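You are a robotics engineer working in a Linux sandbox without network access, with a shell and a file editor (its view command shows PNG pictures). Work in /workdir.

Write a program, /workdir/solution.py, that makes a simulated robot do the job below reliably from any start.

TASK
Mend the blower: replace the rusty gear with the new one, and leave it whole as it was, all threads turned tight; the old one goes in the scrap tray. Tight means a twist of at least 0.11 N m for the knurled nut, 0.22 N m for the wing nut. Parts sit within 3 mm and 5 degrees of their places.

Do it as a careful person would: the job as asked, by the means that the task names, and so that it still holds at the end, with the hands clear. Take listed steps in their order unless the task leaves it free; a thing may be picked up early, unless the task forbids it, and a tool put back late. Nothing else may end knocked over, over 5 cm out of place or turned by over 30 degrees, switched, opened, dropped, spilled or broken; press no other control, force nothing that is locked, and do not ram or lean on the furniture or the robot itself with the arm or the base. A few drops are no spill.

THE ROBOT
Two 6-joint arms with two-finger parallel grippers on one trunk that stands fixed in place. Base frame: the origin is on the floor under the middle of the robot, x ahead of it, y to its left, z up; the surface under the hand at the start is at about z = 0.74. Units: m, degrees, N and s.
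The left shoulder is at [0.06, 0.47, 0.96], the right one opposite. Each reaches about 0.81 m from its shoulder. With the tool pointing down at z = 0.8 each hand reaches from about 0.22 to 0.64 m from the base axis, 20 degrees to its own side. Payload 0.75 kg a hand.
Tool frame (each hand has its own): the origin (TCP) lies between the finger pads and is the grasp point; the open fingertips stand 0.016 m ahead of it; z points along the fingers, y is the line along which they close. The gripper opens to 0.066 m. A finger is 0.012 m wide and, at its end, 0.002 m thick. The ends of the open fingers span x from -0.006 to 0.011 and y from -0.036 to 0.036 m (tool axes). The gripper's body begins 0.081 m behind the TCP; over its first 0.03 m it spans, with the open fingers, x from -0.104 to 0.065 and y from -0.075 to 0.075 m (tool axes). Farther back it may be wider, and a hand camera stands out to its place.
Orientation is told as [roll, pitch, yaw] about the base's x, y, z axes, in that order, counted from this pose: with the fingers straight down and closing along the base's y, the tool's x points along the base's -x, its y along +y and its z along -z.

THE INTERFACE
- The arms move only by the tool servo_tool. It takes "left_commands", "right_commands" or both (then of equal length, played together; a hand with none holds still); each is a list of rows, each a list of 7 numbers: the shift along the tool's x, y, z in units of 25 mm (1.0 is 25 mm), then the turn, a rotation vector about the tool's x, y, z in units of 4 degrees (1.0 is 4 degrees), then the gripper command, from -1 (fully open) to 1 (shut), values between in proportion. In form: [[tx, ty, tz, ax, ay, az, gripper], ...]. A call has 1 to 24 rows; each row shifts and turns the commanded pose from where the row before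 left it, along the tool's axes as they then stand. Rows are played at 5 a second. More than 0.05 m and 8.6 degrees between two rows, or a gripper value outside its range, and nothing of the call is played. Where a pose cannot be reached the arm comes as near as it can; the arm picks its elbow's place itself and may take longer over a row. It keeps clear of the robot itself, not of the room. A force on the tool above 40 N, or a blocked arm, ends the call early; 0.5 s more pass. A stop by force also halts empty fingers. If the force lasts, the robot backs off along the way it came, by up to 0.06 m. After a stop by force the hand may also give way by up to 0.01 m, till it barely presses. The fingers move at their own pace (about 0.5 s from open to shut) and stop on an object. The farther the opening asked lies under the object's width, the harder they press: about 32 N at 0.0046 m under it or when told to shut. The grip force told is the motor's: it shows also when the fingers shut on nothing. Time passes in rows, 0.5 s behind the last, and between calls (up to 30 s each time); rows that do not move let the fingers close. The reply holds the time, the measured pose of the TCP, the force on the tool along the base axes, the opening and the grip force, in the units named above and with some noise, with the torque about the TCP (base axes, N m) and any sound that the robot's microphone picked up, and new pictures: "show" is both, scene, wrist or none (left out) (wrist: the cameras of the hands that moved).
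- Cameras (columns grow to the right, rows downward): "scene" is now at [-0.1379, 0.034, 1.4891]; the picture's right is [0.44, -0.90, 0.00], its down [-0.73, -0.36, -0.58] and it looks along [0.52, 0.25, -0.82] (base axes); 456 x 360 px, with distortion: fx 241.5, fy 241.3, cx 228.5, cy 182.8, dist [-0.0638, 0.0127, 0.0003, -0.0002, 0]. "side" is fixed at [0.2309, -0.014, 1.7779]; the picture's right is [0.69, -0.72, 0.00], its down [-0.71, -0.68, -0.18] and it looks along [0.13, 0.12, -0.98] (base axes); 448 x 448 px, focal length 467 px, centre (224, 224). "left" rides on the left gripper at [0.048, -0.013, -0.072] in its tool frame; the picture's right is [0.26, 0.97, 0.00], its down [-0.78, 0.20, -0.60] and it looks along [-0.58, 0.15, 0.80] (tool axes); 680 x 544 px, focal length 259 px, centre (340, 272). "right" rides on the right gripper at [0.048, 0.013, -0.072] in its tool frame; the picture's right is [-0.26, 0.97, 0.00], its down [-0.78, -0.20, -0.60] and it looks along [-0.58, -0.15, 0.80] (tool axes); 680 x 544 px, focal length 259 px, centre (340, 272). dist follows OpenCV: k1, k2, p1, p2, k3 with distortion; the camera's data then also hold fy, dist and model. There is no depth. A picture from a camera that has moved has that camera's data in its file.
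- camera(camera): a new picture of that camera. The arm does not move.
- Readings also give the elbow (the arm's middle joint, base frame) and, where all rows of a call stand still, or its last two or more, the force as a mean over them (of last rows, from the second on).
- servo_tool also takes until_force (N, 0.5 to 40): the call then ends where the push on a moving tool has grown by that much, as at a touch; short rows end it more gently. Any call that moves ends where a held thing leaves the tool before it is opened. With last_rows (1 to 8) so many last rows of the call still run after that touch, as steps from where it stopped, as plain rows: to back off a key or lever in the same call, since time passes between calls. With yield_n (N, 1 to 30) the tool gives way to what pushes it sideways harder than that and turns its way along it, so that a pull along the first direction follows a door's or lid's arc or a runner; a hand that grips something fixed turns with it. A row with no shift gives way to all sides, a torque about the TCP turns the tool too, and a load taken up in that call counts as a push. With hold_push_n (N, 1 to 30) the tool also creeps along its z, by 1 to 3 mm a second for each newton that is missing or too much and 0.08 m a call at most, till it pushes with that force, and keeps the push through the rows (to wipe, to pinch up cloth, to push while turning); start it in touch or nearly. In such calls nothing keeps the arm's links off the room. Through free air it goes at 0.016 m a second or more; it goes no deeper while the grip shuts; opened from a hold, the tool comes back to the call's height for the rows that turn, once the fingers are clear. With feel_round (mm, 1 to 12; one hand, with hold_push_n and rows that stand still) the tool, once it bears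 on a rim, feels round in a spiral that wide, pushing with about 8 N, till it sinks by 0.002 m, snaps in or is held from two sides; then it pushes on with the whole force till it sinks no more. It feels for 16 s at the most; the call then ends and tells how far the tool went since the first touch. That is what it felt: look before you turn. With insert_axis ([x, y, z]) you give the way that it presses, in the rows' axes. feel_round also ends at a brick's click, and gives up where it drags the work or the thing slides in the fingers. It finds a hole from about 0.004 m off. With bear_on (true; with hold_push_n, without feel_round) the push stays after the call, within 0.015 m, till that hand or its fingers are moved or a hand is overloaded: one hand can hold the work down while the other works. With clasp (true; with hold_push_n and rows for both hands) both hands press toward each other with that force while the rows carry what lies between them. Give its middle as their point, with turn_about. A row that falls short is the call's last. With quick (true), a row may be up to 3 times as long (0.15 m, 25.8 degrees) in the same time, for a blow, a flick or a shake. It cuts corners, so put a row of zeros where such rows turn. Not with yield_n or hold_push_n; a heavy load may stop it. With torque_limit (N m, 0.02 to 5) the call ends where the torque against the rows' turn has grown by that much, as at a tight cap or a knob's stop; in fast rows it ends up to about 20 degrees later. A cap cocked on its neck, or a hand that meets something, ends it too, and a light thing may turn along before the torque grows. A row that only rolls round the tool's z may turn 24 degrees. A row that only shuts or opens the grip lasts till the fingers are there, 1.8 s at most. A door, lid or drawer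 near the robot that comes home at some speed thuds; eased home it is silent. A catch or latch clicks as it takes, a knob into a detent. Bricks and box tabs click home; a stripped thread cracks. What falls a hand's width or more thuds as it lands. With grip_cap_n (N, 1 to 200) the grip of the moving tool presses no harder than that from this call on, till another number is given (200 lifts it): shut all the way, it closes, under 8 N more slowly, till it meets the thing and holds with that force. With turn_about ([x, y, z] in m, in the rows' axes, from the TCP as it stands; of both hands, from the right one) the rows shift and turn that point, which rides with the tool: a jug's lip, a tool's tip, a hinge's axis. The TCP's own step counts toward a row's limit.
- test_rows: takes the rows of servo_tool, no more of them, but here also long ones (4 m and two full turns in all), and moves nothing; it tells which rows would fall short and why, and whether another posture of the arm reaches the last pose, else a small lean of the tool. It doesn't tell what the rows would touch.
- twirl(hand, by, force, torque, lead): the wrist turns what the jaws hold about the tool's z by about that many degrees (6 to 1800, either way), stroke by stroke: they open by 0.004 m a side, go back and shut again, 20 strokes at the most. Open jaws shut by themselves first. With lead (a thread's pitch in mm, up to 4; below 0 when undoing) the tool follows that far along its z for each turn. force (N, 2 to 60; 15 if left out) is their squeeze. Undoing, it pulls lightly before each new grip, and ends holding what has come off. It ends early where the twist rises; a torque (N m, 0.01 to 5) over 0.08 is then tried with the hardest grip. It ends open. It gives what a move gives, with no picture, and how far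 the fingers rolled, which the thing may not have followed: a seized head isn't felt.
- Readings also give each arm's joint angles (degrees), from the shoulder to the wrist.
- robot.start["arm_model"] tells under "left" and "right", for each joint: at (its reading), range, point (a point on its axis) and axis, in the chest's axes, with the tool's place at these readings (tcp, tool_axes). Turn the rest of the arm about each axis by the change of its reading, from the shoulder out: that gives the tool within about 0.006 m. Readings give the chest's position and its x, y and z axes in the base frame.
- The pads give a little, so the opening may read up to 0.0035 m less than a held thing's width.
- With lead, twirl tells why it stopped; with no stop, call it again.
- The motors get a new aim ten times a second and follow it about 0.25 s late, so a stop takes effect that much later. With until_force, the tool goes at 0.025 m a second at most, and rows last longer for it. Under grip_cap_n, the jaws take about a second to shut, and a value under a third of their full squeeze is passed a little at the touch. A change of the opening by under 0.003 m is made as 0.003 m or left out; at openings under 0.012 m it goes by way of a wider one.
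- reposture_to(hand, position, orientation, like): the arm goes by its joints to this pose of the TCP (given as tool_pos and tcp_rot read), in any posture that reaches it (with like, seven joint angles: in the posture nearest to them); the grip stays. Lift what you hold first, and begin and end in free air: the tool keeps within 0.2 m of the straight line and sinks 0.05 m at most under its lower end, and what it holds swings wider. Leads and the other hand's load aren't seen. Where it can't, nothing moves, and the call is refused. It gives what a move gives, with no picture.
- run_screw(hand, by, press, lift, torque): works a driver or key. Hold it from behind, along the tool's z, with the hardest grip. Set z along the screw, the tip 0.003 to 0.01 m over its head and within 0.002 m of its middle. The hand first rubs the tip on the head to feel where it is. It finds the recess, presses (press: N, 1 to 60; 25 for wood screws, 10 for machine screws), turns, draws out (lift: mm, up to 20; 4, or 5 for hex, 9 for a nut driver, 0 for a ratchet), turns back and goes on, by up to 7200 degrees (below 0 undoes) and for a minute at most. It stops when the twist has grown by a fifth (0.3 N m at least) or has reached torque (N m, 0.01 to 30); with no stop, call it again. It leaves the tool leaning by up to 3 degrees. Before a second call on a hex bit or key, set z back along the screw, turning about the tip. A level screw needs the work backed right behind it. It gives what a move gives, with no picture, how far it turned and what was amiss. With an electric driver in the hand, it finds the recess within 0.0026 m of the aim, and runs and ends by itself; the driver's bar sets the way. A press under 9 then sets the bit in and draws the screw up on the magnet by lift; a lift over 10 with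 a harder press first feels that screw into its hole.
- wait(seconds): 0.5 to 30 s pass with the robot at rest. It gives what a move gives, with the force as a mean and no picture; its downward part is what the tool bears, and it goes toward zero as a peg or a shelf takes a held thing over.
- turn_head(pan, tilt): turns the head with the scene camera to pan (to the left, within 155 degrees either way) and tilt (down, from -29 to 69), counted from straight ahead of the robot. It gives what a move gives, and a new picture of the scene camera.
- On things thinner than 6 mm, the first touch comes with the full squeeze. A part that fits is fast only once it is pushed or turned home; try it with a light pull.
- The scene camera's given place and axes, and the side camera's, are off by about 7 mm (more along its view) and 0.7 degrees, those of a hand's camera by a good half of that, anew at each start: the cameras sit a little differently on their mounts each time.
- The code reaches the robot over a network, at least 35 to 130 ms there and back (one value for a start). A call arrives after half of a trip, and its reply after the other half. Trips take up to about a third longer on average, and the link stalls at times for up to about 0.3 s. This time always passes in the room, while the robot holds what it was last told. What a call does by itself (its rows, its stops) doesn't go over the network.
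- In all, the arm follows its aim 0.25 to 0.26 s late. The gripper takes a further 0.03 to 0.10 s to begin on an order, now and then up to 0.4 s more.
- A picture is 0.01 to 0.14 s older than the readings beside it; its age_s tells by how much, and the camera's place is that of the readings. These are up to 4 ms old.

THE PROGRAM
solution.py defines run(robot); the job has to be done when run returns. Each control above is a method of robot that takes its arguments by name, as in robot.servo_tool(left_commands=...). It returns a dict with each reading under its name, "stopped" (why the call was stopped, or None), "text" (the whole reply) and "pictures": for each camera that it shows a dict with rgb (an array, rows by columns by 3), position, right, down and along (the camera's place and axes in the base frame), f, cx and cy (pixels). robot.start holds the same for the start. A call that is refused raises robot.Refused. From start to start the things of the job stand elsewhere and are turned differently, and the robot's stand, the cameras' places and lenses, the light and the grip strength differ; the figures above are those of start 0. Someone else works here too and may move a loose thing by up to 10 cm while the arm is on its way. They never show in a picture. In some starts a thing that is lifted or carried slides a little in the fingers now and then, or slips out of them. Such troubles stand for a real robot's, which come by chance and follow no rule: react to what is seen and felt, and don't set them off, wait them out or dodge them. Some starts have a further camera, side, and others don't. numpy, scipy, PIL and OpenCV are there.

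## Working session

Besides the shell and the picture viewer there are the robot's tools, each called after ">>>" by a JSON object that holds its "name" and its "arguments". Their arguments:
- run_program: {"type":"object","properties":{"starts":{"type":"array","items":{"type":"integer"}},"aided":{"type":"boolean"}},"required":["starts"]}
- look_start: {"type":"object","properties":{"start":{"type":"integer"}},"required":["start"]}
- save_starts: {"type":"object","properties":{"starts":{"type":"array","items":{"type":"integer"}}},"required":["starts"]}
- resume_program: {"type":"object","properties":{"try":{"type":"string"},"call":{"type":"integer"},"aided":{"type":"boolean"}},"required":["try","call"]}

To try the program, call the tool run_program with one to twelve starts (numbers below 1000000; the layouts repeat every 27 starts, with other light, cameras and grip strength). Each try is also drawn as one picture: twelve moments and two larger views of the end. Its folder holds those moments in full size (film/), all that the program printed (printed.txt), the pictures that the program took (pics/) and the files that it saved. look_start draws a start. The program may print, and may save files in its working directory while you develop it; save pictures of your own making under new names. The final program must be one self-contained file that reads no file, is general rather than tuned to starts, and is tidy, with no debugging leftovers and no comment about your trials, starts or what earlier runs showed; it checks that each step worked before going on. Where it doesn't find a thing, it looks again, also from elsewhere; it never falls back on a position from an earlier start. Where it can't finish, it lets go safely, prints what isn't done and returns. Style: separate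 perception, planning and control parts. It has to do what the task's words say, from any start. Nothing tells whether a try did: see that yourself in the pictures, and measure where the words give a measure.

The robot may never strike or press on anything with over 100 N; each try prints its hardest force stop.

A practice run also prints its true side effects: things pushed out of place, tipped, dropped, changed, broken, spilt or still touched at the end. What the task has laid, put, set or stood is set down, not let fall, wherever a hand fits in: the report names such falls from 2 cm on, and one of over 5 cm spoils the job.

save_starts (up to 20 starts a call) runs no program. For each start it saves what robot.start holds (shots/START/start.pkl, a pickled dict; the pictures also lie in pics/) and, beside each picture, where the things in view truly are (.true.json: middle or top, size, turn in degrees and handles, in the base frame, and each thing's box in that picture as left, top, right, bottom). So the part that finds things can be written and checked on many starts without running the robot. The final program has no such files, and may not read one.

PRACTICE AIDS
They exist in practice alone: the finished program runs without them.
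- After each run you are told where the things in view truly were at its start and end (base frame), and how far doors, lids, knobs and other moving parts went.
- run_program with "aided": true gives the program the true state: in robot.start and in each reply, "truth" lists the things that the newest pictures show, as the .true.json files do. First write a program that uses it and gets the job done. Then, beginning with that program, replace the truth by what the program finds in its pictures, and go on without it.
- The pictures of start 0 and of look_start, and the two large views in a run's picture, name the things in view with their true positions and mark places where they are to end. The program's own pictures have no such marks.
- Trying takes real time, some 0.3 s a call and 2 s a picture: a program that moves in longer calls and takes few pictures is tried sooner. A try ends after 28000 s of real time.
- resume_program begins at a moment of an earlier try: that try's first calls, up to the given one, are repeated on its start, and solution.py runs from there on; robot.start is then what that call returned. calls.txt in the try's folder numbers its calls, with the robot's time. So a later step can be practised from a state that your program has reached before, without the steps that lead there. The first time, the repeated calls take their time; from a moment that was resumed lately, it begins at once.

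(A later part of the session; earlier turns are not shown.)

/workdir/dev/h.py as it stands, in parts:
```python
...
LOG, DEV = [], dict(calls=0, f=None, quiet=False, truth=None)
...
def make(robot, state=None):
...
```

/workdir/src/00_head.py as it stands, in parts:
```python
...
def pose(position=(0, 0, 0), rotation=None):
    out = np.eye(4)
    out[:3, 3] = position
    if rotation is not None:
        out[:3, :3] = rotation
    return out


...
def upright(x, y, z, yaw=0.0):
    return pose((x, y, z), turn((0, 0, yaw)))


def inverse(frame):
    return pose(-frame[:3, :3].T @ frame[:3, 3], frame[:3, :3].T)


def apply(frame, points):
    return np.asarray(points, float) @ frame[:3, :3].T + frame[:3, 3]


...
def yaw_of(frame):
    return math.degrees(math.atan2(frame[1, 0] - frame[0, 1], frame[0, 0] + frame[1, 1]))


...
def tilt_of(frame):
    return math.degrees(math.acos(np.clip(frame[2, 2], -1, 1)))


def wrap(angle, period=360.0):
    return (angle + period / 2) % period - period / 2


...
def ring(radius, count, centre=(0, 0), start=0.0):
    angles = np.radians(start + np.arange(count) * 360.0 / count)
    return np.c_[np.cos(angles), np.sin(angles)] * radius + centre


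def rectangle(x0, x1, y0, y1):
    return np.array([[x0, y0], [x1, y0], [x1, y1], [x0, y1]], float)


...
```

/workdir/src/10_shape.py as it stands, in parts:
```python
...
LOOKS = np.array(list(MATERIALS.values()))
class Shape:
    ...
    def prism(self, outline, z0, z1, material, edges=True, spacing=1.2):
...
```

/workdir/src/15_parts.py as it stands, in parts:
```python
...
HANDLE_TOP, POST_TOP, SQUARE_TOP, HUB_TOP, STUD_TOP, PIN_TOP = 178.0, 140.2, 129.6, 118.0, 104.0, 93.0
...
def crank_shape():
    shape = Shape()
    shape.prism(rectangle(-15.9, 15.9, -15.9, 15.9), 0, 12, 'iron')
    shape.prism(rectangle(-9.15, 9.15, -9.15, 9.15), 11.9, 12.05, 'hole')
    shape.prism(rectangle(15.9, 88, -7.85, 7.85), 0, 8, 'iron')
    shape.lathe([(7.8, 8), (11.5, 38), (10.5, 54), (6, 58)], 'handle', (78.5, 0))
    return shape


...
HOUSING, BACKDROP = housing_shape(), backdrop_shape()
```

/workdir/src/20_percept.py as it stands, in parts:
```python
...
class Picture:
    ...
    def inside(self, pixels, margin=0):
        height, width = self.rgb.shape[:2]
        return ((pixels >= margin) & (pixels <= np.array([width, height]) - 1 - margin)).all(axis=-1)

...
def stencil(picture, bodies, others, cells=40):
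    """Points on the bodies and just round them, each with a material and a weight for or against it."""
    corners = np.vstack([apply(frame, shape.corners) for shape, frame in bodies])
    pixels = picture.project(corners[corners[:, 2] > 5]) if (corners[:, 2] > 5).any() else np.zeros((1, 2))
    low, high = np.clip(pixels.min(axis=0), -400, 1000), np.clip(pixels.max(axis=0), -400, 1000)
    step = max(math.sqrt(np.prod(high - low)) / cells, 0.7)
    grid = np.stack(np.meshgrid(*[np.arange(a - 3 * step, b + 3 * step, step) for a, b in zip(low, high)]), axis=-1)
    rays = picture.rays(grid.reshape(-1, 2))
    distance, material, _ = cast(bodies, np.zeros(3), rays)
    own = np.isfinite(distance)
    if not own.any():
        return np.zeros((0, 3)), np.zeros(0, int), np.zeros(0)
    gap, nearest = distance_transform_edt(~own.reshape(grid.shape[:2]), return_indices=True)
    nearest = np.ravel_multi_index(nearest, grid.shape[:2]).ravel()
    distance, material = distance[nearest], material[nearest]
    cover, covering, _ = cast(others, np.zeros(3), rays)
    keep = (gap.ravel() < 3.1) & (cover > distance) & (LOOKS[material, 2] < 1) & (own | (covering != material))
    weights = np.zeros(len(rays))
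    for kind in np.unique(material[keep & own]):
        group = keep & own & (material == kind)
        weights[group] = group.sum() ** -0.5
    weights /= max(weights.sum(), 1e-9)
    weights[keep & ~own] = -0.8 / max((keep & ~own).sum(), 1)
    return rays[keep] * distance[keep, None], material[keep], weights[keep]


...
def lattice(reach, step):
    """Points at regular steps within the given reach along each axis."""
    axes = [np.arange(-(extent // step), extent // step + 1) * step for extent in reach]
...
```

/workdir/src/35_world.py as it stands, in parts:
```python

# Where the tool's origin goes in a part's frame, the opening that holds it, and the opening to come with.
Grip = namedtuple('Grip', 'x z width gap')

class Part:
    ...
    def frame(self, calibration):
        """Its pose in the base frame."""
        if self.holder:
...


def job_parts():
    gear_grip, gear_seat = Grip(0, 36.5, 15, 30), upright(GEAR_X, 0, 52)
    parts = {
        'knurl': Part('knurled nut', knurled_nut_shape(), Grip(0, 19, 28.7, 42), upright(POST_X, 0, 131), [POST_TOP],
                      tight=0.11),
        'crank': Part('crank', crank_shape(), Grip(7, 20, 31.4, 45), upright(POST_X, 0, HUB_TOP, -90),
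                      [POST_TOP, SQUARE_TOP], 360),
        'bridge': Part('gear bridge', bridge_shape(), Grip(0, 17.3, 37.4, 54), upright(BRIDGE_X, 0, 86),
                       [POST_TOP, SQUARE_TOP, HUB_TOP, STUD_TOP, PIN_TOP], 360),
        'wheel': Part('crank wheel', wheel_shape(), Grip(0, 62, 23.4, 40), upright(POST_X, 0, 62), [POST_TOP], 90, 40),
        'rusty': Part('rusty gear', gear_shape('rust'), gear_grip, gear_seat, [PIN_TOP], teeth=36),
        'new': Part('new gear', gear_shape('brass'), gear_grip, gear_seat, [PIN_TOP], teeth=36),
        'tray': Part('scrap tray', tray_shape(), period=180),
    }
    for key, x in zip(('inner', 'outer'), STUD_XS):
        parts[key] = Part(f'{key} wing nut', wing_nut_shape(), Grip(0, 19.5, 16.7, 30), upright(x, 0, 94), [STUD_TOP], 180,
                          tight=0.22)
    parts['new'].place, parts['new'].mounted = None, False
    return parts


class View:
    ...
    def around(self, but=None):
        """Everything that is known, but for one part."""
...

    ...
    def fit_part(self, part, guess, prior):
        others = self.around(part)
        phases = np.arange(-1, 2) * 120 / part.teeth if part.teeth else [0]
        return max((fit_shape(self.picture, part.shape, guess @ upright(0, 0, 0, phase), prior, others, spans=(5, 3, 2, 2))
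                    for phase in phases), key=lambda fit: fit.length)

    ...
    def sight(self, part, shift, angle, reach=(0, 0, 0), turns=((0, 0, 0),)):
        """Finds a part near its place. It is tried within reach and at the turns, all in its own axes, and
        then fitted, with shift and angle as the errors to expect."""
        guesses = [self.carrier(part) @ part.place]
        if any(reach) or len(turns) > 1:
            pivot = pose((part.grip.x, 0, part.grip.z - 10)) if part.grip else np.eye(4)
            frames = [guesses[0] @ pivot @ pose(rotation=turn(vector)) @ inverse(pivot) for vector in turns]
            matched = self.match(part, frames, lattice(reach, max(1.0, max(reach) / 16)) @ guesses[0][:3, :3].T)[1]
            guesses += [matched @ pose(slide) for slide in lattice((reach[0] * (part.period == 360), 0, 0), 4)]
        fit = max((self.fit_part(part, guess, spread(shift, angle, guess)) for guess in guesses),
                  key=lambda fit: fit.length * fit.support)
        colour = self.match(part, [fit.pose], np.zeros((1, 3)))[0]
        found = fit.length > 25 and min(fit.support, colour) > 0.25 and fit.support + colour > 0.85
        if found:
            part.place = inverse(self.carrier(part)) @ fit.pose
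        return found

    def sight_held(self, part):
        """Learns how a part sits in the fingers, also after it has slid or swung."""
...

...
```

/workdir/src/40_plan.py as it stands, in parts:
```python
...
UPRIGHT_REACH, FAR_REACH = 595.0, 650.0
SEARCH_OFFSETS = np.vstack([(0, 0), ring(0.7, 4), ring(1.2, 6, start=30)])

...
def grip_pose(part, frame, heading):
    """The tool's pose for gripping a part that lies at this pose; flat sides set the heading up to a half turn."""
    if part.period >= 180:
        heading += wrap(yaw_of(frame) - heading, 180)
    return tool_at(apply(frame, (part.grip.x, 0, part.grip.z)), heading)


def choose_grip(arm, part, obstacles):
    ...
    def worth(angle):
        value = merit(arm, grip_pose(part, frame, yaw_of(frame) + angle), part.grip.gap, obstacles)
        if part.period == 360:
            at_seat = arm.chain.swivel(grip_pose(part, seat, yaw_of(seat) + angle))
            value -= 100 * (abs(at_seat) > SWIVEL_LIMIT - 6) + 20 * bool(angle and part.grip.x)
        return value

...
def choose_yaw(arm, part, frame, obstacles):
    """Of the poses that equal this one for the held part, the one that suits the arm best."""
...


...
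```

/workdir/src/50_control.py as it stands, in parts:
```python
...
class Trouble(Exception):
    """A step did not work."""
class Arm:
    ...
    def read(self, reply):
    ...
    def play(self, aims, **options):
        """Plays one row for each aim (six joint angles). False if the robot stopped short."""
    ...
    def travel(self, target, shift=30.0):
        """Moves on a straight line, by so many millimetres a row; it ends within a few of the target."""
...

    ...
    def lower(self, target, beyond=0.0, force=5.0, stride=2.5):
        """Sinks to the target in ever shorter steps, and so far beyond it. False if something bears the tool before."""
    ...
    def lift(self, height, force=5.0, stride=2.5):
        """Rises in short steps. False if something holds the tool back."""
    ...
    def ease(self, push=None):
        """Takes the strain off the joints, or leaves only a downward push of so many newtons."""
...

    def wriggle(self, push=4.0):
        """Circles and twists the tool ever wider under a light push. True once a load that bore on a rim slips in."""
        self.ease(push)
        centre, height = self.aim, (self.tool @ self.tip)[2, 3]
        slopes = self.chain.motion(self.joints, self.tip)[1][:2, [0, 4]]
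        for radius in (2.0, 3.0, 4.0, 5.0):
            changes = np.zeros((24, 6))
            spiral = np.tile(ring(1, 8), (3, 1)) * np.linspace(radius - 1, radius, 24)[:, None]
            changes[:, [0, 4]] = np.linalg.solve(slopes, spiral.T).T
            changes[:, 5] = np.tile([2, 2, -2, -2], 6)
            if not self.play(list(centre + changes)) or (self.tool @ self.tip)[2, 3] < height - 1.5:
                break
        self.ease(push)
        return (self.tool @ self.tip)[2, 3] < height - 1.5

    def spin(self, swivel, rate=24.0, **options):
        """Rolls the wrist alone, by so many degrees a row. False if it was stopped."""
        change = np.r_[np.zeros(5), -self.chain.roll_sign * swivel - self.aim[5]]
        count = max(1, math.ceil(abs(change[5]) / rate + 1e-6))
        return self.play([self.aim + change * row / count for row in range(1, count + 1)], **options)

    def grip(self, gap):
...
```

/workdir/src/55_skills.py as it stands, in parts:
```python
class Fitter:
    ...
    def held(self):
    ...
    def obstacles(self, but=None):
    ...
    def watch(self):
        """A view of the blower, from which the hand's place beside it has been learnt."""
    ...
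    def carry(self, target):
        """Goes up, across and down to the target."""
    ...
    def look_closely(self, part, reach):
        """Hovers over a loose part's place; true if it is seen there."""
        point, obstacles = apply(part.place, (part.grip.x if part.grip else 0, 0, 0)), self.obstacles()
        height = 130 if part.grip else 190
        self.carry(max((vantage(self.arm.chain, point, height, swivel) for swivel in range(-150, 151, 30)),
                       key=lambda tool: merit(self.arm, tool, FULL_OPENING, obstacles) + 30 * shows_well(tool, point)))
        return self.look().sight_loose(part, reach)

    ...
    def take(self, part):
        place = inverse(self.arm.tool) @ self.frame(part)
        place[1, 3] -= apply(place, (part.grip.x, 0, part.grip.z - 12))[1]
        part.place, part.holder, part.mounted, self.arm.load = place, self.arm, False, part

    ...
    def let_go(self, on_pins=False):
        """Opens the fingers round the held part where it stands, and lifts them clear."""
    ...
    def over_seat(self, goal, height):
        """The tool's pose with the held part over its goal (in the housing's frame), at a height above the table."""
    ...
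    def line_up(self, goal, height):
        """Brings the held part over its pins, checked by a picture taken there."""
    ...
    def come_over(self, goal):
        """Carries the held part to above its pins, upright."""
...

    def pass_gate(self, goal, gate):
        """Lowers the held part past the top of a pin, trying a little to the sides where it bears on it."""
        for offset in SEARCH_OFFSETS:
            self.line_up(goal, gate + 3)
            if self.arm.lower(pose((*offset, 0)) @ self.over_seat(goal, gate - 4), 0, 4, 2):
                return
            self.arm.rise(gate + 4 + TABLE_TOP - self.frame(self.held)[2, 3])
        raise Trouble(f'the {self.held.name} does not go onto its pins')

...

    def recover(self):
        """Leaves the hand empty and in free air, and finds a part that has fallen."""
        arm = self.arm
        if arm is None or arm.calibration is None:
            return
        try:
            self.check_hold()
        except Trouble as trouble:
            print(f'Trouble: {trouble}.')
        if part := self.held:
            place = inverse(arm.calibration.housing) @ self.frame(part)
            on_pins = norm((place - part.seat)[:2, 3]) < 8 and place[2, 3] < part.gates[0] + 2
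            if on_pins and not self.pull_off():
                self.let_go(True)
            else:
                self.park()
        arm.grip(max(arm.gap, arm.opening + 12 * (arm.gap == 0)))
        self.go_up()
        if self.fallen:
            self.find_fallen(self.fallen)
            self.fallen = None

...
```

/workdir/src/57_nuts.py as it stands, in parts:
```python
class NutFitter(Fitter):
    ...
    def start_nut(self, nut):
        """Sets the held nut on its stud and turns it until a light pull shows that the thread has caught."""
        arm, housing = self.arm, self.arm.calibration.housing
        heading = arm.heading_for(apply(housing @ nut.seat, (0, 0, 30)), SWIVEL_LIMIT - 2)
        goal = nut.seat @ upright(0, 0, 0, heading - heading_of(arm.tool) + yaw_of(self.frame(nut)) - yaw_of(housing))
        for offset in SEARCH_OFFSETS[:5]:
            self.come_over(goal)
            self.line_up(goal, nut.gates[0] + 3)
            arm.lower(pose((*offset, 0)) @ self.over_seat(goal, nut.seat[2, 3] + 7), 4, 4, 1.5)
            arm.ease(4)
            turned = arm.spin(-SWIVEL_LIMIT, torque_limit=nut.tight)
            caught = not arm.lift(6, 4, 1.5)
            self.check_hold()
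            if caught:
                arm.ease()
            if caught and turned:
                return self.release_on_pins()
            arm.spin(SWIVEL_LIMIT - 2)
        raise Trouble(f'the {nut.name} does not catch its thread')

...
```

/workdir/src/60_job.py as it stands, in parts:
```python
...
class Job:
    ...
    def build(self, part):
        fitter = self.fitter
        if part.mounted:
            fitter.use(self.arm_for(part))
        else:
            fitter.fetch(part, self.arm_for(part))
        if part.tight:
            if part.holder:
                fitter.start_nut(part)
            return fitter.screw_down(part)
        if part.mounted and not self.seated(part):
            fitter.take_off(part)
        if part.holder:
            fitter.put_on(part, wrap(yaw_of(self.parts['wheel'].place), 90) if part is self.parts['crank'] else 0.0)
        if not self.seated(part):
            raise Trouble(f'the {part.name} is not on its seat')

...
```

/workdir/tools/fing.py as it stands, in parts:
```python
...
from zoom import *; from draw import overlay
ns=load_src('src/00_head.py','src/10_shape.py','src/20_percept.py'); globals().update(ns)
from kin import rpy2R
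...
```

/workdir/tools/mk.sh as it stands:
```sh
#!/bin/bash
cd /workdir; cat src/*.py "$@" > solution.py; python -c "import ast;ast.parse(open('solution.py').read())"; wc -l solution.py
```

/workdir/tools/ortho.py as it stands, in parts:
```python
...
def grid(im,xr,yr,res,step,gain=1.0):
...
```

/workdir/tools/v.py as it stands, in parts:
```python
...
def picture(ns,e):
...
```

View /workdir/out/a.png

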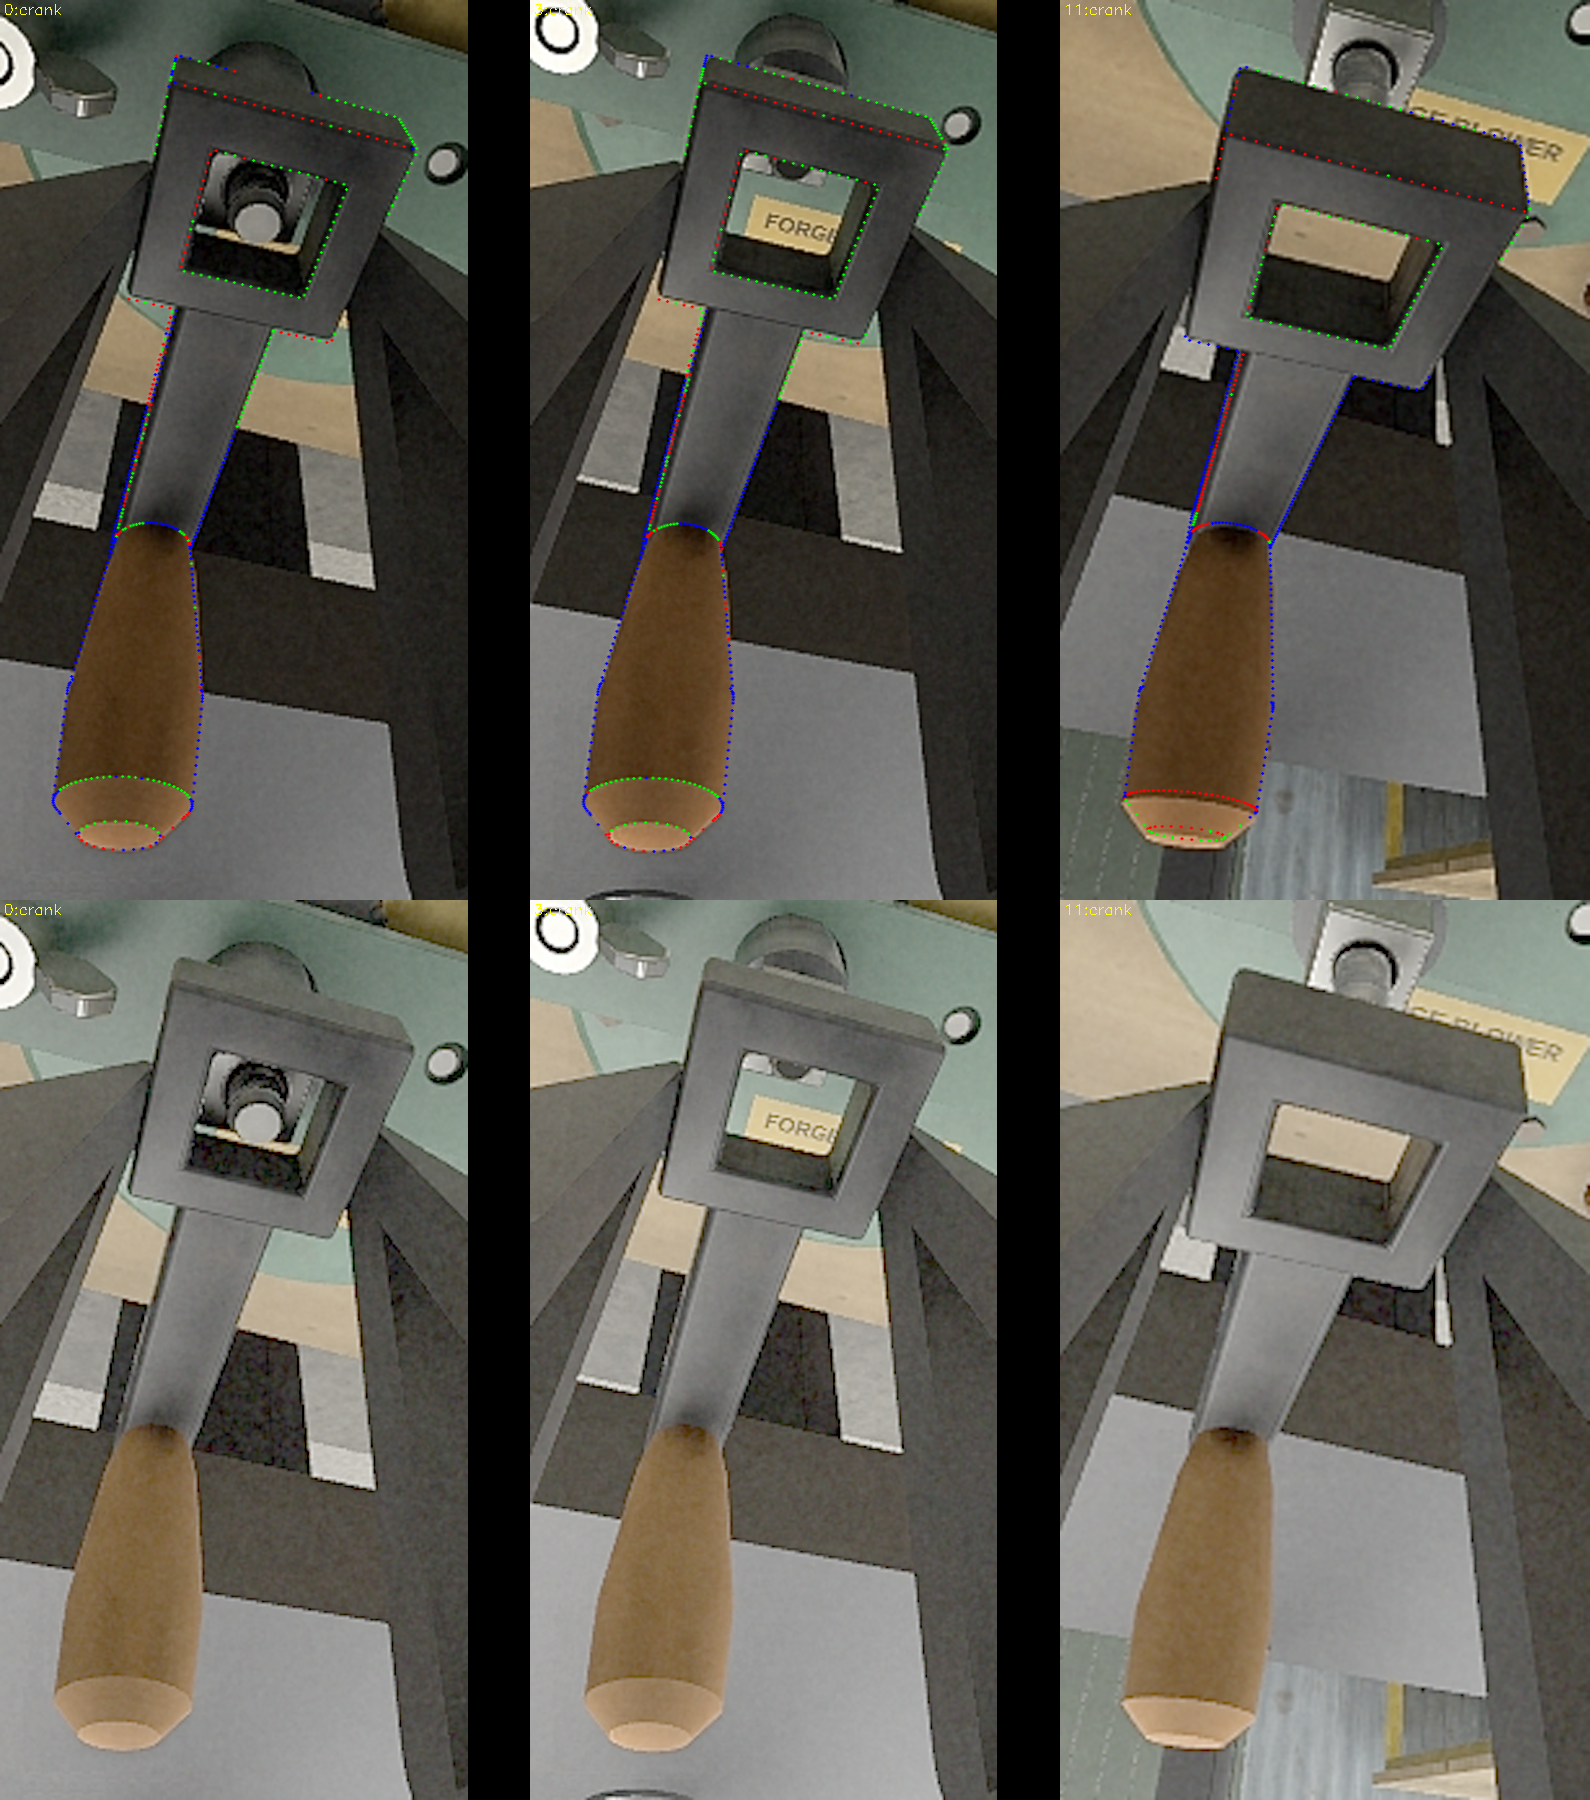

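```bash
cd /workdir; python - <<'EOF'
import re
def sub(p, a, b, n=1):
    s=open(p).read(); assert s.count(a)>=1, (p,a); 
    if n==1: assert s.count(a)==1,(p,a,s.count(a))
    open(p,'w').write(s.replace(a,b))
p='src/35_world.py'
sub(p,"""# Where the tool's origin goes in a part's frame, the opening that holds it, and the opening to come with.
Grip = namedtuple('Grip', 'x z width gap')""","""# How high on a part's axis the tool's origin goes, the opening that holds it, and the opening to come with.
Grip = namedtuple('Grip', 'z width gap')""")
sub(p,"Grip(7, 20, 31.4, 45)","Grip(0, 18, 31.4, 42)")
sub(p,"Grip(0, ","Grip(",0)
sub(p,"""        others = self.around(part)
        phases = np.arange(-1, 2) * 120 / part.teeth if part.teeth else [0]
""","""        others = self.around(part) + [(BACKDROP, np.eye(4))] * bool(part.holder)
        phases = lattice([part.period / 2 or 120 / part.teeth], 120 / part.teeth)[:, 0] if part.teeth else [0]
""")
sub(p,"pivot = pose((part.grip.x, 0, part.grip.z - 10)) if part.grip else np.eye(4)","pivot = pose((0, 0, part.grip.z - 10)) if part.grip else np.eye(4)")
p='src/40_plan.py'
sub(p,"(part.grip.x, 0, part.grip.z)","(0, 0, part.grip.z)")
sub(p," + 20 * bool(angle and part.grip.x)","")
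p='src/15_parts.py'
sub(p,"""    shape.prism(rectangle(-15.9, 15.9, -15.9, 15.9), 0, 12, 'iron')
    shape.prism(rectangle(-9.15, 9.15, -9.15, 9.15), 11.9, 12.05, 'hole')""","""    shape.prism(rectangle(-15.8, 15.8, -15.8, 15.8), 0, 11.6, 'iron')
    shape.prism(rectangle(-8.9, 8.9, -8.9, 8.9), 11.5, 11.65, 'hole')""")
sub(p,"rectangle(15.9, 88,","rectangle(15.8, 88,")
p='src/50_control.py'
s=open(p).read(); i=s.index("    def wriggle"); j=s.index("    def spin")
s=s[:i]+'''    def feel_round(self):
        """Circles under a light push until a load that bears on a rim slips in, and pushes it on."""
        self.ease(2)
        self.play([self.aim] * 2, hold_push_n=8, feel_round=3)
        self.aim, self.aim_known = self.joints, False
        self.ease()

'''+s[j:]
open(p,'w').write(s)
p='src/55_skills.py'
sub(p,"point, obstacles = apply(part.place, (part.grip.x if part.grip else 0, 0, 0)), self.obstacles()","point, obstacles = part.place[:3, 3], self.obstacles()")
sub(p,"(part.grip.x, 0, part.grip.z - 12)","(0, 0, part.grip.z - 12)")
s=open(p).read(); i=s.index("    def pass_gate"); j=s.index("    def recover")
s=s[:i]+'''    def height(self, part):
        return self.frame(part)[2, 3] - self.arm.calibration.housing[2, 3]

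    def pass_gate(self, goal, gate):
        """Lowers the held part past the top of a pin. Where it bears on that, it feels round or tries beside it."""
        arm, part = self.arm, self.held
        for offset in SEARCH_OFFSETS:
            self.line_up(goal, gate + 3)
            if arm.lower(pose((*offset, 0)) @ self.over_seat(goal, gate - 4), 0, 4, 2):
                return
            if part is not self.parts['bridge']:
                arm.feel_round()
            self.sight_held(self.watch())
            if tilt_of(self.frame(part)) > 4:
                break
            if self.height(part) < gate - 4:
                return
            arm.lift(gate + 5 - self.height(part), 12)
        raise Trouble(f'the {part.name} does not go onto its pins')

    def put_on(self, part, fitting_turn=0.0):
        """Lowers the held part over its pins onto its seat. It goes on turned by the fitting turn, and is turned back."""
        arm, housing, seat = self.arm, self.arm.calibration.housing, part.seat[2, 3]
        final = inverse(housing) @ choose_yaw(arm, part, housing @ part.seat, self.obstacles())
        goal = final @ upright(0, 0, 0, fitting_turn)
        self.come_over(goal)
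        for gate in part.gates[len(part.gates) > 1:]:
            self.pass_gate(goal, gate)
        if self.height(part) > seat + 16:
            arm.travel(self.over_seat(goal, seat + 12), 5)
        arm.lower(self.over_seat(goal, seat), 5)
        if abs(fitting_turn) > 1:
            arm.spin(arm.swivel - fitting_turn, 4)
        self.sight_held(self.watch())
        if self.height(part) > seat + 2.5:
            raise Trouble(f'the {part.name} does not go down onto its seat')
        self.let_go(True)
        self.sight(part)

    def square_turn(self):
        """Looks past the held crank at the wheel, and gives the angle at which its square stands."""
        wheel = self.parts['wheel']
        self.carry(self.over_seat(self.held.seat, POST_TOP + 70))
        self.sight(wheel)
        return wrap(yaw_of(wheel.place), 90)

'''+s[j:]
open(p,'w').write(s)
sub('src/40_plan.py',"np.vstack([(0, 0), ring(0.7, 4), ring(1.2, 6, start=30)])","np.vstack([(0, 0), ring(0.7, 4)])")
sub('src/57_nuts.py',"SEARCH_OFFSETS[:5]","SEARCH_OFFSETS")
sub('src/60_job.py',"wrap(yaw_of(self.parts['wheel'].place), 90) if","fitter.square_turn() if")
EOF
grep -n "grip.x" src/*.py
cat > dev/y2.py <<'EOF'
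@guarded
def run(robot):
    f = make(robot, '/workdir/runs/043_start4/s13.state'); job = DEV['job']
    job.steps = job.steps[-4:]
    job.ATTEMPTS = 2
    job.run()
EOF
tools/mk.sh dev/h.py dev/y2.py
```

```text
2028 solution.py
```

>>> {"name": "resume_program", "arguments": {"try": "042_start4", "call": 1064, "aided": true}}

```text
start 4: the program ran to its end; ended at 1325 s after 88 calls; force stops 0; side effects: none; picture: runs/046_start4/film.png
truly, at the start (base frame, m): blower housing middle [0.404, 0.052, 0.81], turned -86.0 degrees; new gear middle [0.505, 0.27, 0.757], turned -135.0 degrees; crank wheel middle [0.399, 0.112, 0.836], turned -86.0 degrees; gear bridge middle [0.402, 0.08, 0.83], turned -86.0 degrees; crank middle [0.361, 0.11, 0.886], turned -176.0 degrees; knurled nut middle [0.399, 0.112, 0.879], turned -86.0 degrees; wing nut middle [0.396, 0.158, 0.846], turned -86.0 degrees; wing nut middle [0.407, 0.003, 0.846], turned -86.0 degrees; rusty gear middle [0.402, 0.072, 0.808], turned -86.0 degrees; tray top [0.409, -0.175, 0.744], turned -80.0 degrees; scrap tray middle [0.409, -0.175, 0.754], turned -80.0 degrees
truly, at the end (base frame, m): blower housing middle [0.403, 0.054, 0.81], turned -85.0 degrees; new gear middle [0.401, 0.073, 0.808], turned 60.0 degrees; crank wheel middle [0.398, 0.114, 0.836], turned 96.0 degrees; gear bridge middle [0.401, 0.082, 0.83], turned -85.0 degrees; crank middle [0.378, 0.29, 0.769], turned -177.0 degrees; knurled nut middle [0.299, 0.226, 0.748], turned 65.0 degrees; wing nut middle [0.394, 0.16, 0.846], turned 98.0 degrees; wing nut middle [0.497, 0.361, 0.752], turned -80.0 degrees; rusty gear middle [0.277, -0.054, 0.757], turned -127.0 degrees; tray top [0.409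, -0.175, 0.744], turned -80.0 degrees; scrap tray middle [0.409, -0.175, 0.754], turned -80.0 degrees
 tilt 0.1
 grasp crank [call 1115 t 1278]
   #12 crank sup 0.80 len 719 col 0.37 d [-0.8 -0.7 -0.9] [-0.3  0.   0.3] at [-216.3   36.    -0.5] yaw -90.3 tilt 0.3
    lower True n=5 miss [ 1.2 -1.1  0.5 -0.1] tool [-217.5   34.8   21.1] sw 29 lean 0.6 op 42.0 push 0.6 Tz 0.09
   #13 crank sup 0.76 len 630 col 0.25 d [-0.5 -0.7  0.2] [-0.1  0.3  0.2] at [-216.9   36.4   -0.3] yaw -90.2 tilt 0.3
    lower True n=1 miss [ 0.7 -0.3 -0.5  0.2] tool [-217.3   35.7   18.2] sw 29 lean 0.2 op 42.0 push 1.3 Tz 0.02
    settle True n=0 miss [ 0.7 -0.3 -0.5  0.2] tool [-217.3   35.7   18.2] sw 29 lean 0.2 op 42.0 push 1.3 Tz 0.02
    grip 31.5 sq 33.2
   #14 crank (held) sup 0.84 len 623 col 0.26 d [-1.1 -0.5 -0.5] [ 0.2  1.4 -0.3] at [-218.1   35.3   10.3] yaw -90.6 tilt 0.8
   #15 housing doubt 0.1 sup 0.93 len 631 [ 1.3 -0.6  0.7] [-0.  -0.2 -0.1] cpu 0.1
   #15 crank wheel sup 0.80 len 133 col 0.71 d [-0.   0.  -0.1] [-0.6  0.1  0.1] at [-39.8   0.1  62.3] yaw -179.5 tilt 0.3
 put_on crank 0.5228455191519004 [call 1131 t 1296]
   #16 housing doubt 0.1 sup 0.96 len 707 [-0.7  0.2 -0.2] [ 0.   0.1 -0. ] cpu 0.0
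   #16 crank (held) REJECTED sup 0.87 len 619 col 0.25 d [0.  0.1 0. ] [ 0.2 -0.1  0. ] at [-40.7   0.2 161.6] yaw -89.3 tilt 0.4
   #16 crank (held) REJECTED sup 0.87 len 619 col 0.25 d [0.  0.1 0. ] [ 0.2 -0.1  0. ] at [-40.7   0.2 161.6] yaw -89.3 tilt 0.4
   #17 crank (held) REJECTED sup 0.84 len 597 col 0.25 d [0. 0. 0.] [ 0.2 -0.1  0. ] at [-40.7   0.2 161.6] yaw -89.3 tilt 0.4
   #17 crank (held) REJECTED sup 0.84 len 597 col 0.25 d [0. 0. 0.] [ 0.2 -0.1  0. ] at [-40.7   0.2 161.6] yaw -89.3 tilt 0.4
Trouble: the crank cannot be made out in the fingers.
SAVED t02 call 1134 t 1298.1
 recover [call 1134 t 1298]
 park [call 1134 t 1298]
   #18 crank (held) sup 0.85 len 602 col 0.25 d [0.1 0.  0.1] [ 0.  -0.1  0. ] at [-40.7   0.1 161.7] yaw -89.3 tilt 0.5
   #20 crank (held) REJECTED sup 0.85 len 630 col 0.25 d [-0.1  0.  -0.2] [ 0.2  0.3 -0.1] at [-216.8   36.    20.6] yaw -91.9 tilt 0.3
   #20 crank (held) REJECTED sup 0.85 len 630 col 0.25 d [-0.1  0.  -0.2] [ 0.2  0.3 -0.1] at [-216.8   36.    20.6] yaw -91.9 tilt 0.3
    lower False n=5 miss [-0.9 -0.3  0.2  0.1] tool [-216.4   35.7   18.1] sw 27 lean 1.0 op 31.5 push 5.1 Tz 0.08
   #21 crank sup 0.86 len 838 col 0.36 d [1.1 0.6 1.2] [-0.4  0.1 -0. ] at [-216.1   34.6    0.3] yaw -92.0 tilt 0.4
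Not done: put on the crank; put on the knurled nut; put the rusty gear in the scrap tray; clear the hands.
```

```bash
cd /workdir; grep -v "housing doubt 0.1" runs/046_start4/printed.txt | cut -c1-170 | grep -v settle | head -150
```

```text
SAVED s13 call 1064 t 1215.8
 find crank [call 1064 t 1216]
   #0 crank sup 0.72 len 355 col 0.69 d [ 2.1 -2.  -1. ] [-0.2  0.   0.3] at [-244.    36.5   -1.1] yaw -57.7 tilt 0.2
 grasp crank [call 1070 t 1222]
   #1 crank sup 0.81 len 727 col 0.36 d [-1.7 -1.1  1.2] [-0.2  0.   0.5] at [-245.9   37.4    0.1] yaw -57.3 tilt 0.2
    lower True n=5 miss [ 0.3  0.2  1.  -0. ] tool [-245.7   37.    21.2] sw 59 lean 0.1 op 41.6 push 1.2 Tz 0.00
   #2 crank sup 0.78 len 647 col 0.26 d [-0.9 -0.7 -1.4] [-0.2  0.5  0.1] at [-247.    37.8   -1.3] yaw -57.1 tilt 0.5
    lower True n=3 miss [-1.  -0.1 -0.4  0.1] tool [-247.1   38.9   17.1] sw 58 lean 0.4 op 41.6 push 0.3 Tz -0.03
    grip 31.5 sq 33.8
   #3 crank (held) sup 0.81 len 605 col 0.26 d [-0.5 -0.5  0.2] [-0.1  1.4  0.9] at [-249.3   34.2   11.4] yaw -56.4 tilt 1.1
   #4 crank wheel sup 0.84 len 121 col 0.70 d [ 0. -0. -0.] [0.  0.4 0.3] at [-39.8   0.1  62.3] yaw -179.6 tilt 0.7
 put_on crank 0.39598618992437196 [call 1092 t 1250]
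   #5 crank (held) REJECTED sup 0.85 len 606 col 0.25 d [0.3 0.  0.3] [-0.2 -0.2  0.1] at [-40.5  -1.1 161.9] yaw -89.7 tilt 0.6
   #5 crank (held) REJECTED sup 0.85 len 606 col 0.25 d [0.3 0.  0.3] [-0.2 -0.2  0.1] at [-40.5  -1.1 161.9] yaw -89.7 tilt 0.6
   #6 crank (held) REJECTED sup 0.86 len 614 col 0.25 d [0.3 0.  0.4] [-0.3 -0.3  0.1] at [-40.5  -1.1 161.9] yaw -89.7 tilt 0.7
   #6 crank (held) REJECTED sup 0.86 len 614 col 0.25 d [0.3 0.  0.4] [-0.3 -0.3  0.1] at [-40.5  -1.1 161.9] yaw -89.7 tilt 0.7
Trouble: the crank cannot be made out in the fingers.
SAVED t01 call 1095 t 1252.0
 recover [call 1095 t 1252]
 park [call 1095 t 1252]
   #7 crank (held) REJECTED sup 0.85 len 612 col 0.25 d [0.3 0.  0.4] [-0.3 -0.3  0.1] at [-40.5  -1.1 161.9] yaw -89.7 tilt 0.7
   #7 crank (held) REJECTED sup 0.85 len 612 col 0.25 d [0.3 0.  0.4] [-0.3 -0.3  0.1] at [-40.5  -1.1 161.9] yaw -89.7 tilt 0.7
   #9 crank (held) sup 0.85 len 631 col 0.26 d [0.1 0.1 0.2] [ 0.1  0.  -0.1] at [-218.2   35.    20.2] yaw -90.9 tilt 0.1
    lower False n=6 miss [-2.1 -0.5  0.1 -0.4] tool [-216.5   37.9   16.9] sw 27 lean 0.6 op 31.5 push 7.2 Tz 0.16
   #10 crank sup 0.89 len 814 col 0.33 d [1.5 0.4 1.1] [-0.4  0.2  0.1] at [-216.3   35.5    0.5] yaw -90.4 tilt 0.4
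 find crank [call 1112 t 1275]
   #11 crank sup 0.87 len 610 col 0.82 d [ 0.3  0.8 -0. ] [ 0.1 -0.1 -0.3] at [-215.6   35.2    0.5] yaw -90.7 tilt 0.1
 grasp crank [call 1115 t 1278]
   #12 crank sup 0.80 len 719 col 0.37 d [-0.8 -0.7 -0.9] [-0.3  0.   0.3] at [-216.3   36.    -0.5] yaw -90.3 tilt 0.3
    lower True n=5 miss [ 1.2 -1.1  0.5 -0.1] tool [-217.5   34.8   21.1] sw 29 lean 0.6 op 42.0 push 0.6 Tz 0.09
   #13 crank sup 0.76 len 630 col 0.25 d [-0.5 -0.7  0.2] [-0.1  0.3  0.2] at [-216.9   36.4   -0.3] yaw -90.2 tilt 0.3
    lower True n=1 miss [ 0.7 -0.3 -0.5  0.2] tool [-217.3   35.7   18.2] sw 29 lean 0.2 op 42.0 push 1.3 Tz 0.02
    grip 31.5 sq 33.2
   #14 crank (held) sup 0.84 len 623 col 0.26 d [-1.1 -0.5 -0.5] [ 0.2  1.4 -0.3] at [-218.1   35.3   10.3] yaw -90.6 tilt 0.8
   #15 crank wheel sup 0.80 len 133 col 0.71 d [-0.   0.  -0.1] [-0.6  0.1  0.1] at [-39.8   0.1  62.3] yaw -179.5 tilt 0.3
 put_on crank 0.5228455191519004 [call 1131 t 1296]
   #16 crank (held) REJECTED sup 0.87 len 619 col 0.25 d [0.  0.1 0. ] [ 0.2 -0.1  0. ] at [-40.7   0.2 161.6] yaw -89.3 tilt 0.4
   #16 crank (held) REJECTED sup 0.87 len 619 col 0.25 d [0.  0.1 0. ] [ 0.2 -0.1  0. ] at [-40.7   0.2 161.6] yaw -89.3 tilt 0.4
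   #17 crank (held) REJECTED sup 0.84 len 597 col 0.25 d [0. 0. 0.] [ 0.2 -0.1  0. ] at [-40.7   0.2 161.6] yaw -89.3 tilt 0.4
   #17 crank (held) REJECTED sup 0.84 len 597 col 0.25 d [0. 0. 0.] [ 0.2 -0.1  0. ] at [-40.7   0.2 161.6] yaw -89.3 tilt 0.4
Trouble: the crank cannot be made out in the fingers.
SAVED t02 call 1134 t 1298.1
 recover [call 1134 t 1298]
 park [call 1134 t 1298]
   #18 crank (held) sup 0.85 len 602 col 0.25 d [0.1 0.  0.1] [ 0.  -0.1  0. ] at [-40.7   0.1 161.7] yaw -89.3 tilt 0.5
   #20 crank (held) REJECTED sup 0.85 len 630 col 0.25 d [-0.1  0.  -0.2] [ 0.2  0.3 -0.1] at [-216.8   36.    20.6] yaw -91.9 tilt 0.3
   #20 crank (held) REJECTED sup 0.85 len 630 col 0.25 d [-0.1  0.  -0.2] [ 0.2  0.3 -0.1] at [-216.8   36.    20.6] yaw -91.9 tilt 0.3
    lower False n=5 miss [-0.9 -0.3  0.2  0.1] tool [-216.4   35.7   18.1] sw 27 lean 1.0 op 31.5 push 5.1 Tz 0.08
   #21 crank sup 0.86 len 838 col 0.36 d [1.1 0.6 1.2] [-0.4  0.1 -0. ] at [-216.1   34.6    0.3] yaw -92.0 tilt 0.4
Not done: put on the crank; put on the knurled nut; put the rusty gear in the scrap tray; clear the hands.
```

```bash
cd /workdir; cat > tools/sub.py <<'EOF'
def sub(p, a, b, n=1):
    p='/workdir/src/'+p if '/' not in p else p
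    s=open(p).read(); assert s.count(a)>=1, (p,a)
    if n==1: assert s.count(a)==1,(p,a,s.count(a))
    open(p,'w').write(s.replace(a,b))
def between(p, a, b, new):
    p='/workdir/src/'+p if '/' not in p else p
    s=open(p).read(); i=s.index(a); j=s.index(b,i+1) if b else len(s)
    open(p,'w').write(s[:i]+new+s[j:])
EOF
PYTHONPATH=tools python - <<'EOF'
from sub import *
sub('20_percept.py',"low, high = np.clip(pixels.min(axis=0), -400, 1000), np.clip(pixels.max(axis=0), -400, 1000)","low, high = np.clip([pixels.min(axis=0), pixels.max(axis=0)], 0, picture.rgb.shape[1::-1])")
sub('20_percept.py',"    keep = (gap.ravel() < 3.1) & (cover > distance) & (LOOKS[material, 2] < 1) & (own | (covering != material))\n","    keep = (gap.ravel() < 3.1) & (cover > distance) & (LOOKS[material, 2] < 1) & (own | (covering != material))\n    keep &= picture.inside(grid.reshape(-1, 2))\n")
EOF
tools/mk.sh dev/h.py dev/y2.py
```

```text
2029 solution.py
```

>>> {"name": "resume_program", "arguments": {"try": "042_start4", "call": 1064, "aided": true}}

```text
start 4: the program ran to its end; ended at 1541 s after 237 calls; force stops 0; side effects: none; picture: runs/047_start4/film.png
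truly, at the start (base frame, m): blower housing middle [0.404, 0.052, 0.81], turned -86.0 degrees; new gear middle [0.505, 0.27, 0.757], turned -135.0 degrees; crank wheel middle [0.399, 0.112, 0.836], turned -86.0 degrees; gear bridge middle [0.402, 0.08, 0.83], turned -86.0 degrees; crank middle [0.361, 0.11, 0.886], turned -176.0 degrees; knurled nut middle [0.399, 0.112, 0.879], turned -86.0 degrees; wing nut middle [0.396, 0.158, 0.846], turned -86.0 degrees; wing nut middle [0.407, 0.003, 0.846], turned -86.0 degrees; rusty gear middle [0.402, 0.072, 0.808], turned -86.0 degrees; tray top [0.409, -0.175, 0.744], turned -80.0 degrees; scrap tray middle [0.409, -0.175, 0.754], turned -80.0 degrees
truly, at the end (base frame, m): blower housing middle [0.403, 0.054, 0.81], turned -85.0 degrees; new gear middle [0.401, 0.073, 0.808], turned 60.0 degrees; crank wheel middle [0.398, 0.114, 0.836], turned 95.0 degrees; gear bridge middle [0.401, 0.082, 0.83], turned -85.0 degrees; crank middle [0.36, 0.11, 0.886], turned -175.0 degrees; knurled nut middle [0.398, 0.114, 0.879], turned 130.0 degrees; wing nut middle [0.394, 0.16, 0.846], turned 98.0 degrees; wing nut middle [0.497, 0.361, 0.752], turned -80.0 degrees; rusty gear middle [0.412, -0.175, 0.76], turned -156.0 degrees; tray top [0.409, -0.175, 0.744], turned -80.0 degrees; scrap tray middle [0.409, -0.175, 0.754], turned -80.0 degrees
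9
   #28 search scrap tray False 0.08  cpu 2.9
   #29 search scrap tray False 0.07  cpu 3.1
 calibrate [call 1242 t 1459]
   #31 housing doubt 0.1 sup 0.87 len 829 [ 3.7  1.7 -5.6] [-1.6 -1.7 -0.7] cpu 3.5
   #32 housing doubt 0.1 sup 0.87 len 930 [ 0.9 -0.1 -0.5] [ 0. -0. -0.] cpu 0.1
   #33 housing doubt 0.1 sup 0.90 len 1155 [ 0.4  0.1 -0. ] [ 0.  -0.  -0.1] cpu 0.1
   #34 housing doubt 0.1 sup 0.88 len 1056 [-0.3 -0.7 -0.3] [-0.  -0.   0.1] cpu 0.1
 find scrap tray [call 1252 t 1476]
   #35 search scrap tray True 0.56 [ 425. -180.] cpu 3.1
   #36 scrap tray sup 0.54 len 347 col 0.68 d [ 6.3  5.9 -1.6] [-0.1 -0.   2.4] at [247.9  -9.7  -2.1] yaw -175.2 tilt 0.1
 find rusty gear [call 1258 t 1490]
   #37 rusty gear sup 0.71 len 166 col 0.43 d [-16.2   3.8   2.4] [ 0.  -0.  -0.2] at [ 119.7 -135.6    3.1] yaw -42.5 tilt 0.0
 grasp rusty gear [call 1263 t 1497]
   #38 rusty gear sup 0.76 len 304 col 0.44 d [-1.1 -1.  -1.2] [ 0.  -0.   0.3] at [ 118.3 -135.6    1.8] yaw -42.2 tilt 0.1
    lower True n=5 miss [-0.2 -0.3 -0.7 -0.3] tool [ 118.  -135.4   43. ] sw 4 lean 0.3 op 30.1 push 1.2 Tz 0.04
   #39 rusty gear sup 0.79 len 351 col 0.43 d [-0.4 -0.  -1. ] [ 0.  -0.1 -0. ] at [ 118.  -135.3    0.9] yaw -42.3 tilt 0.1
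    lower True n=2 miss [ 0.4  0.3 -0.6  0. ] tool [ 118.2 -135.7   37.9] sw 4 lean 0.3 op 30.1 push 1.3 Tz 0.06
    settle True n=0 miss [ 0.4  0.3 -0.6  0. ] tool [ 118.2 -135.7   37.9] sw 4 lean 0.3 op 30.1 push 1.3 Tz 0.06
    grip 14.7 sq 32.9
   #40 rusty gear (held) sup 0.86 len 308 col 0.44 d [-0.2 -0.  -0.3] [ 0.   0.3 -0.1] at [ 120.1 -136.    10.2] yaw -42.4 tilt 0.3
 find scrap tray [call 1279 t 1513]
    grip 14.7 sq 33.2
   #41 scrap tray sup 0.70 len 334 col 0.71 d [-0.3 -0.4  0.1] [-0.  -0.  -0.2] at [248.2  -9.3  -2. ] yaw -175.4 tilt 0.0
   #42 rusty gear (held) sup 0.80 len 292 col 0.72 d [-0.  -0.   0.1] [-0.1  0.1  0. ] at [250.  -13.8  20. ] yaw -70.2 tilt 0.4
    lower False n=5 miss [-1.6 -1.3 -2.4  0.1] tool [247.7  -8.5  41.5] sw -2 lean 1.0 op 14.7 push 6.4 Tz 0.03
   #43 rusty gear sup 0.73 len 298 col 0.70 d [ 0.1  0.2 -0.1] [-0.  -0.   0.1] at [247.2  -7.7   4.3] yaw -70.4 tilt 0.0
   #44 scrap tray sup 0.80 len 444 col 0.67 d [0.2 0.1 0.1] [ 0.  -0.1 -0. ] at [248.   -9.4  -1.9] yaw -175.4 tilt 0.1
   #45 rusty gear sup 0.63 len 106 col 0.72 d [-1.3  0.8 -4.3] [-0.   0.  -0.1] at [247.5  -6.3   0. ] yaw -70.5 tilt 0.0
Done: put the rusty gear in the scrap tray.
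SAVED s16 call 1298 t 1533.7
Done: clear the hands.
```

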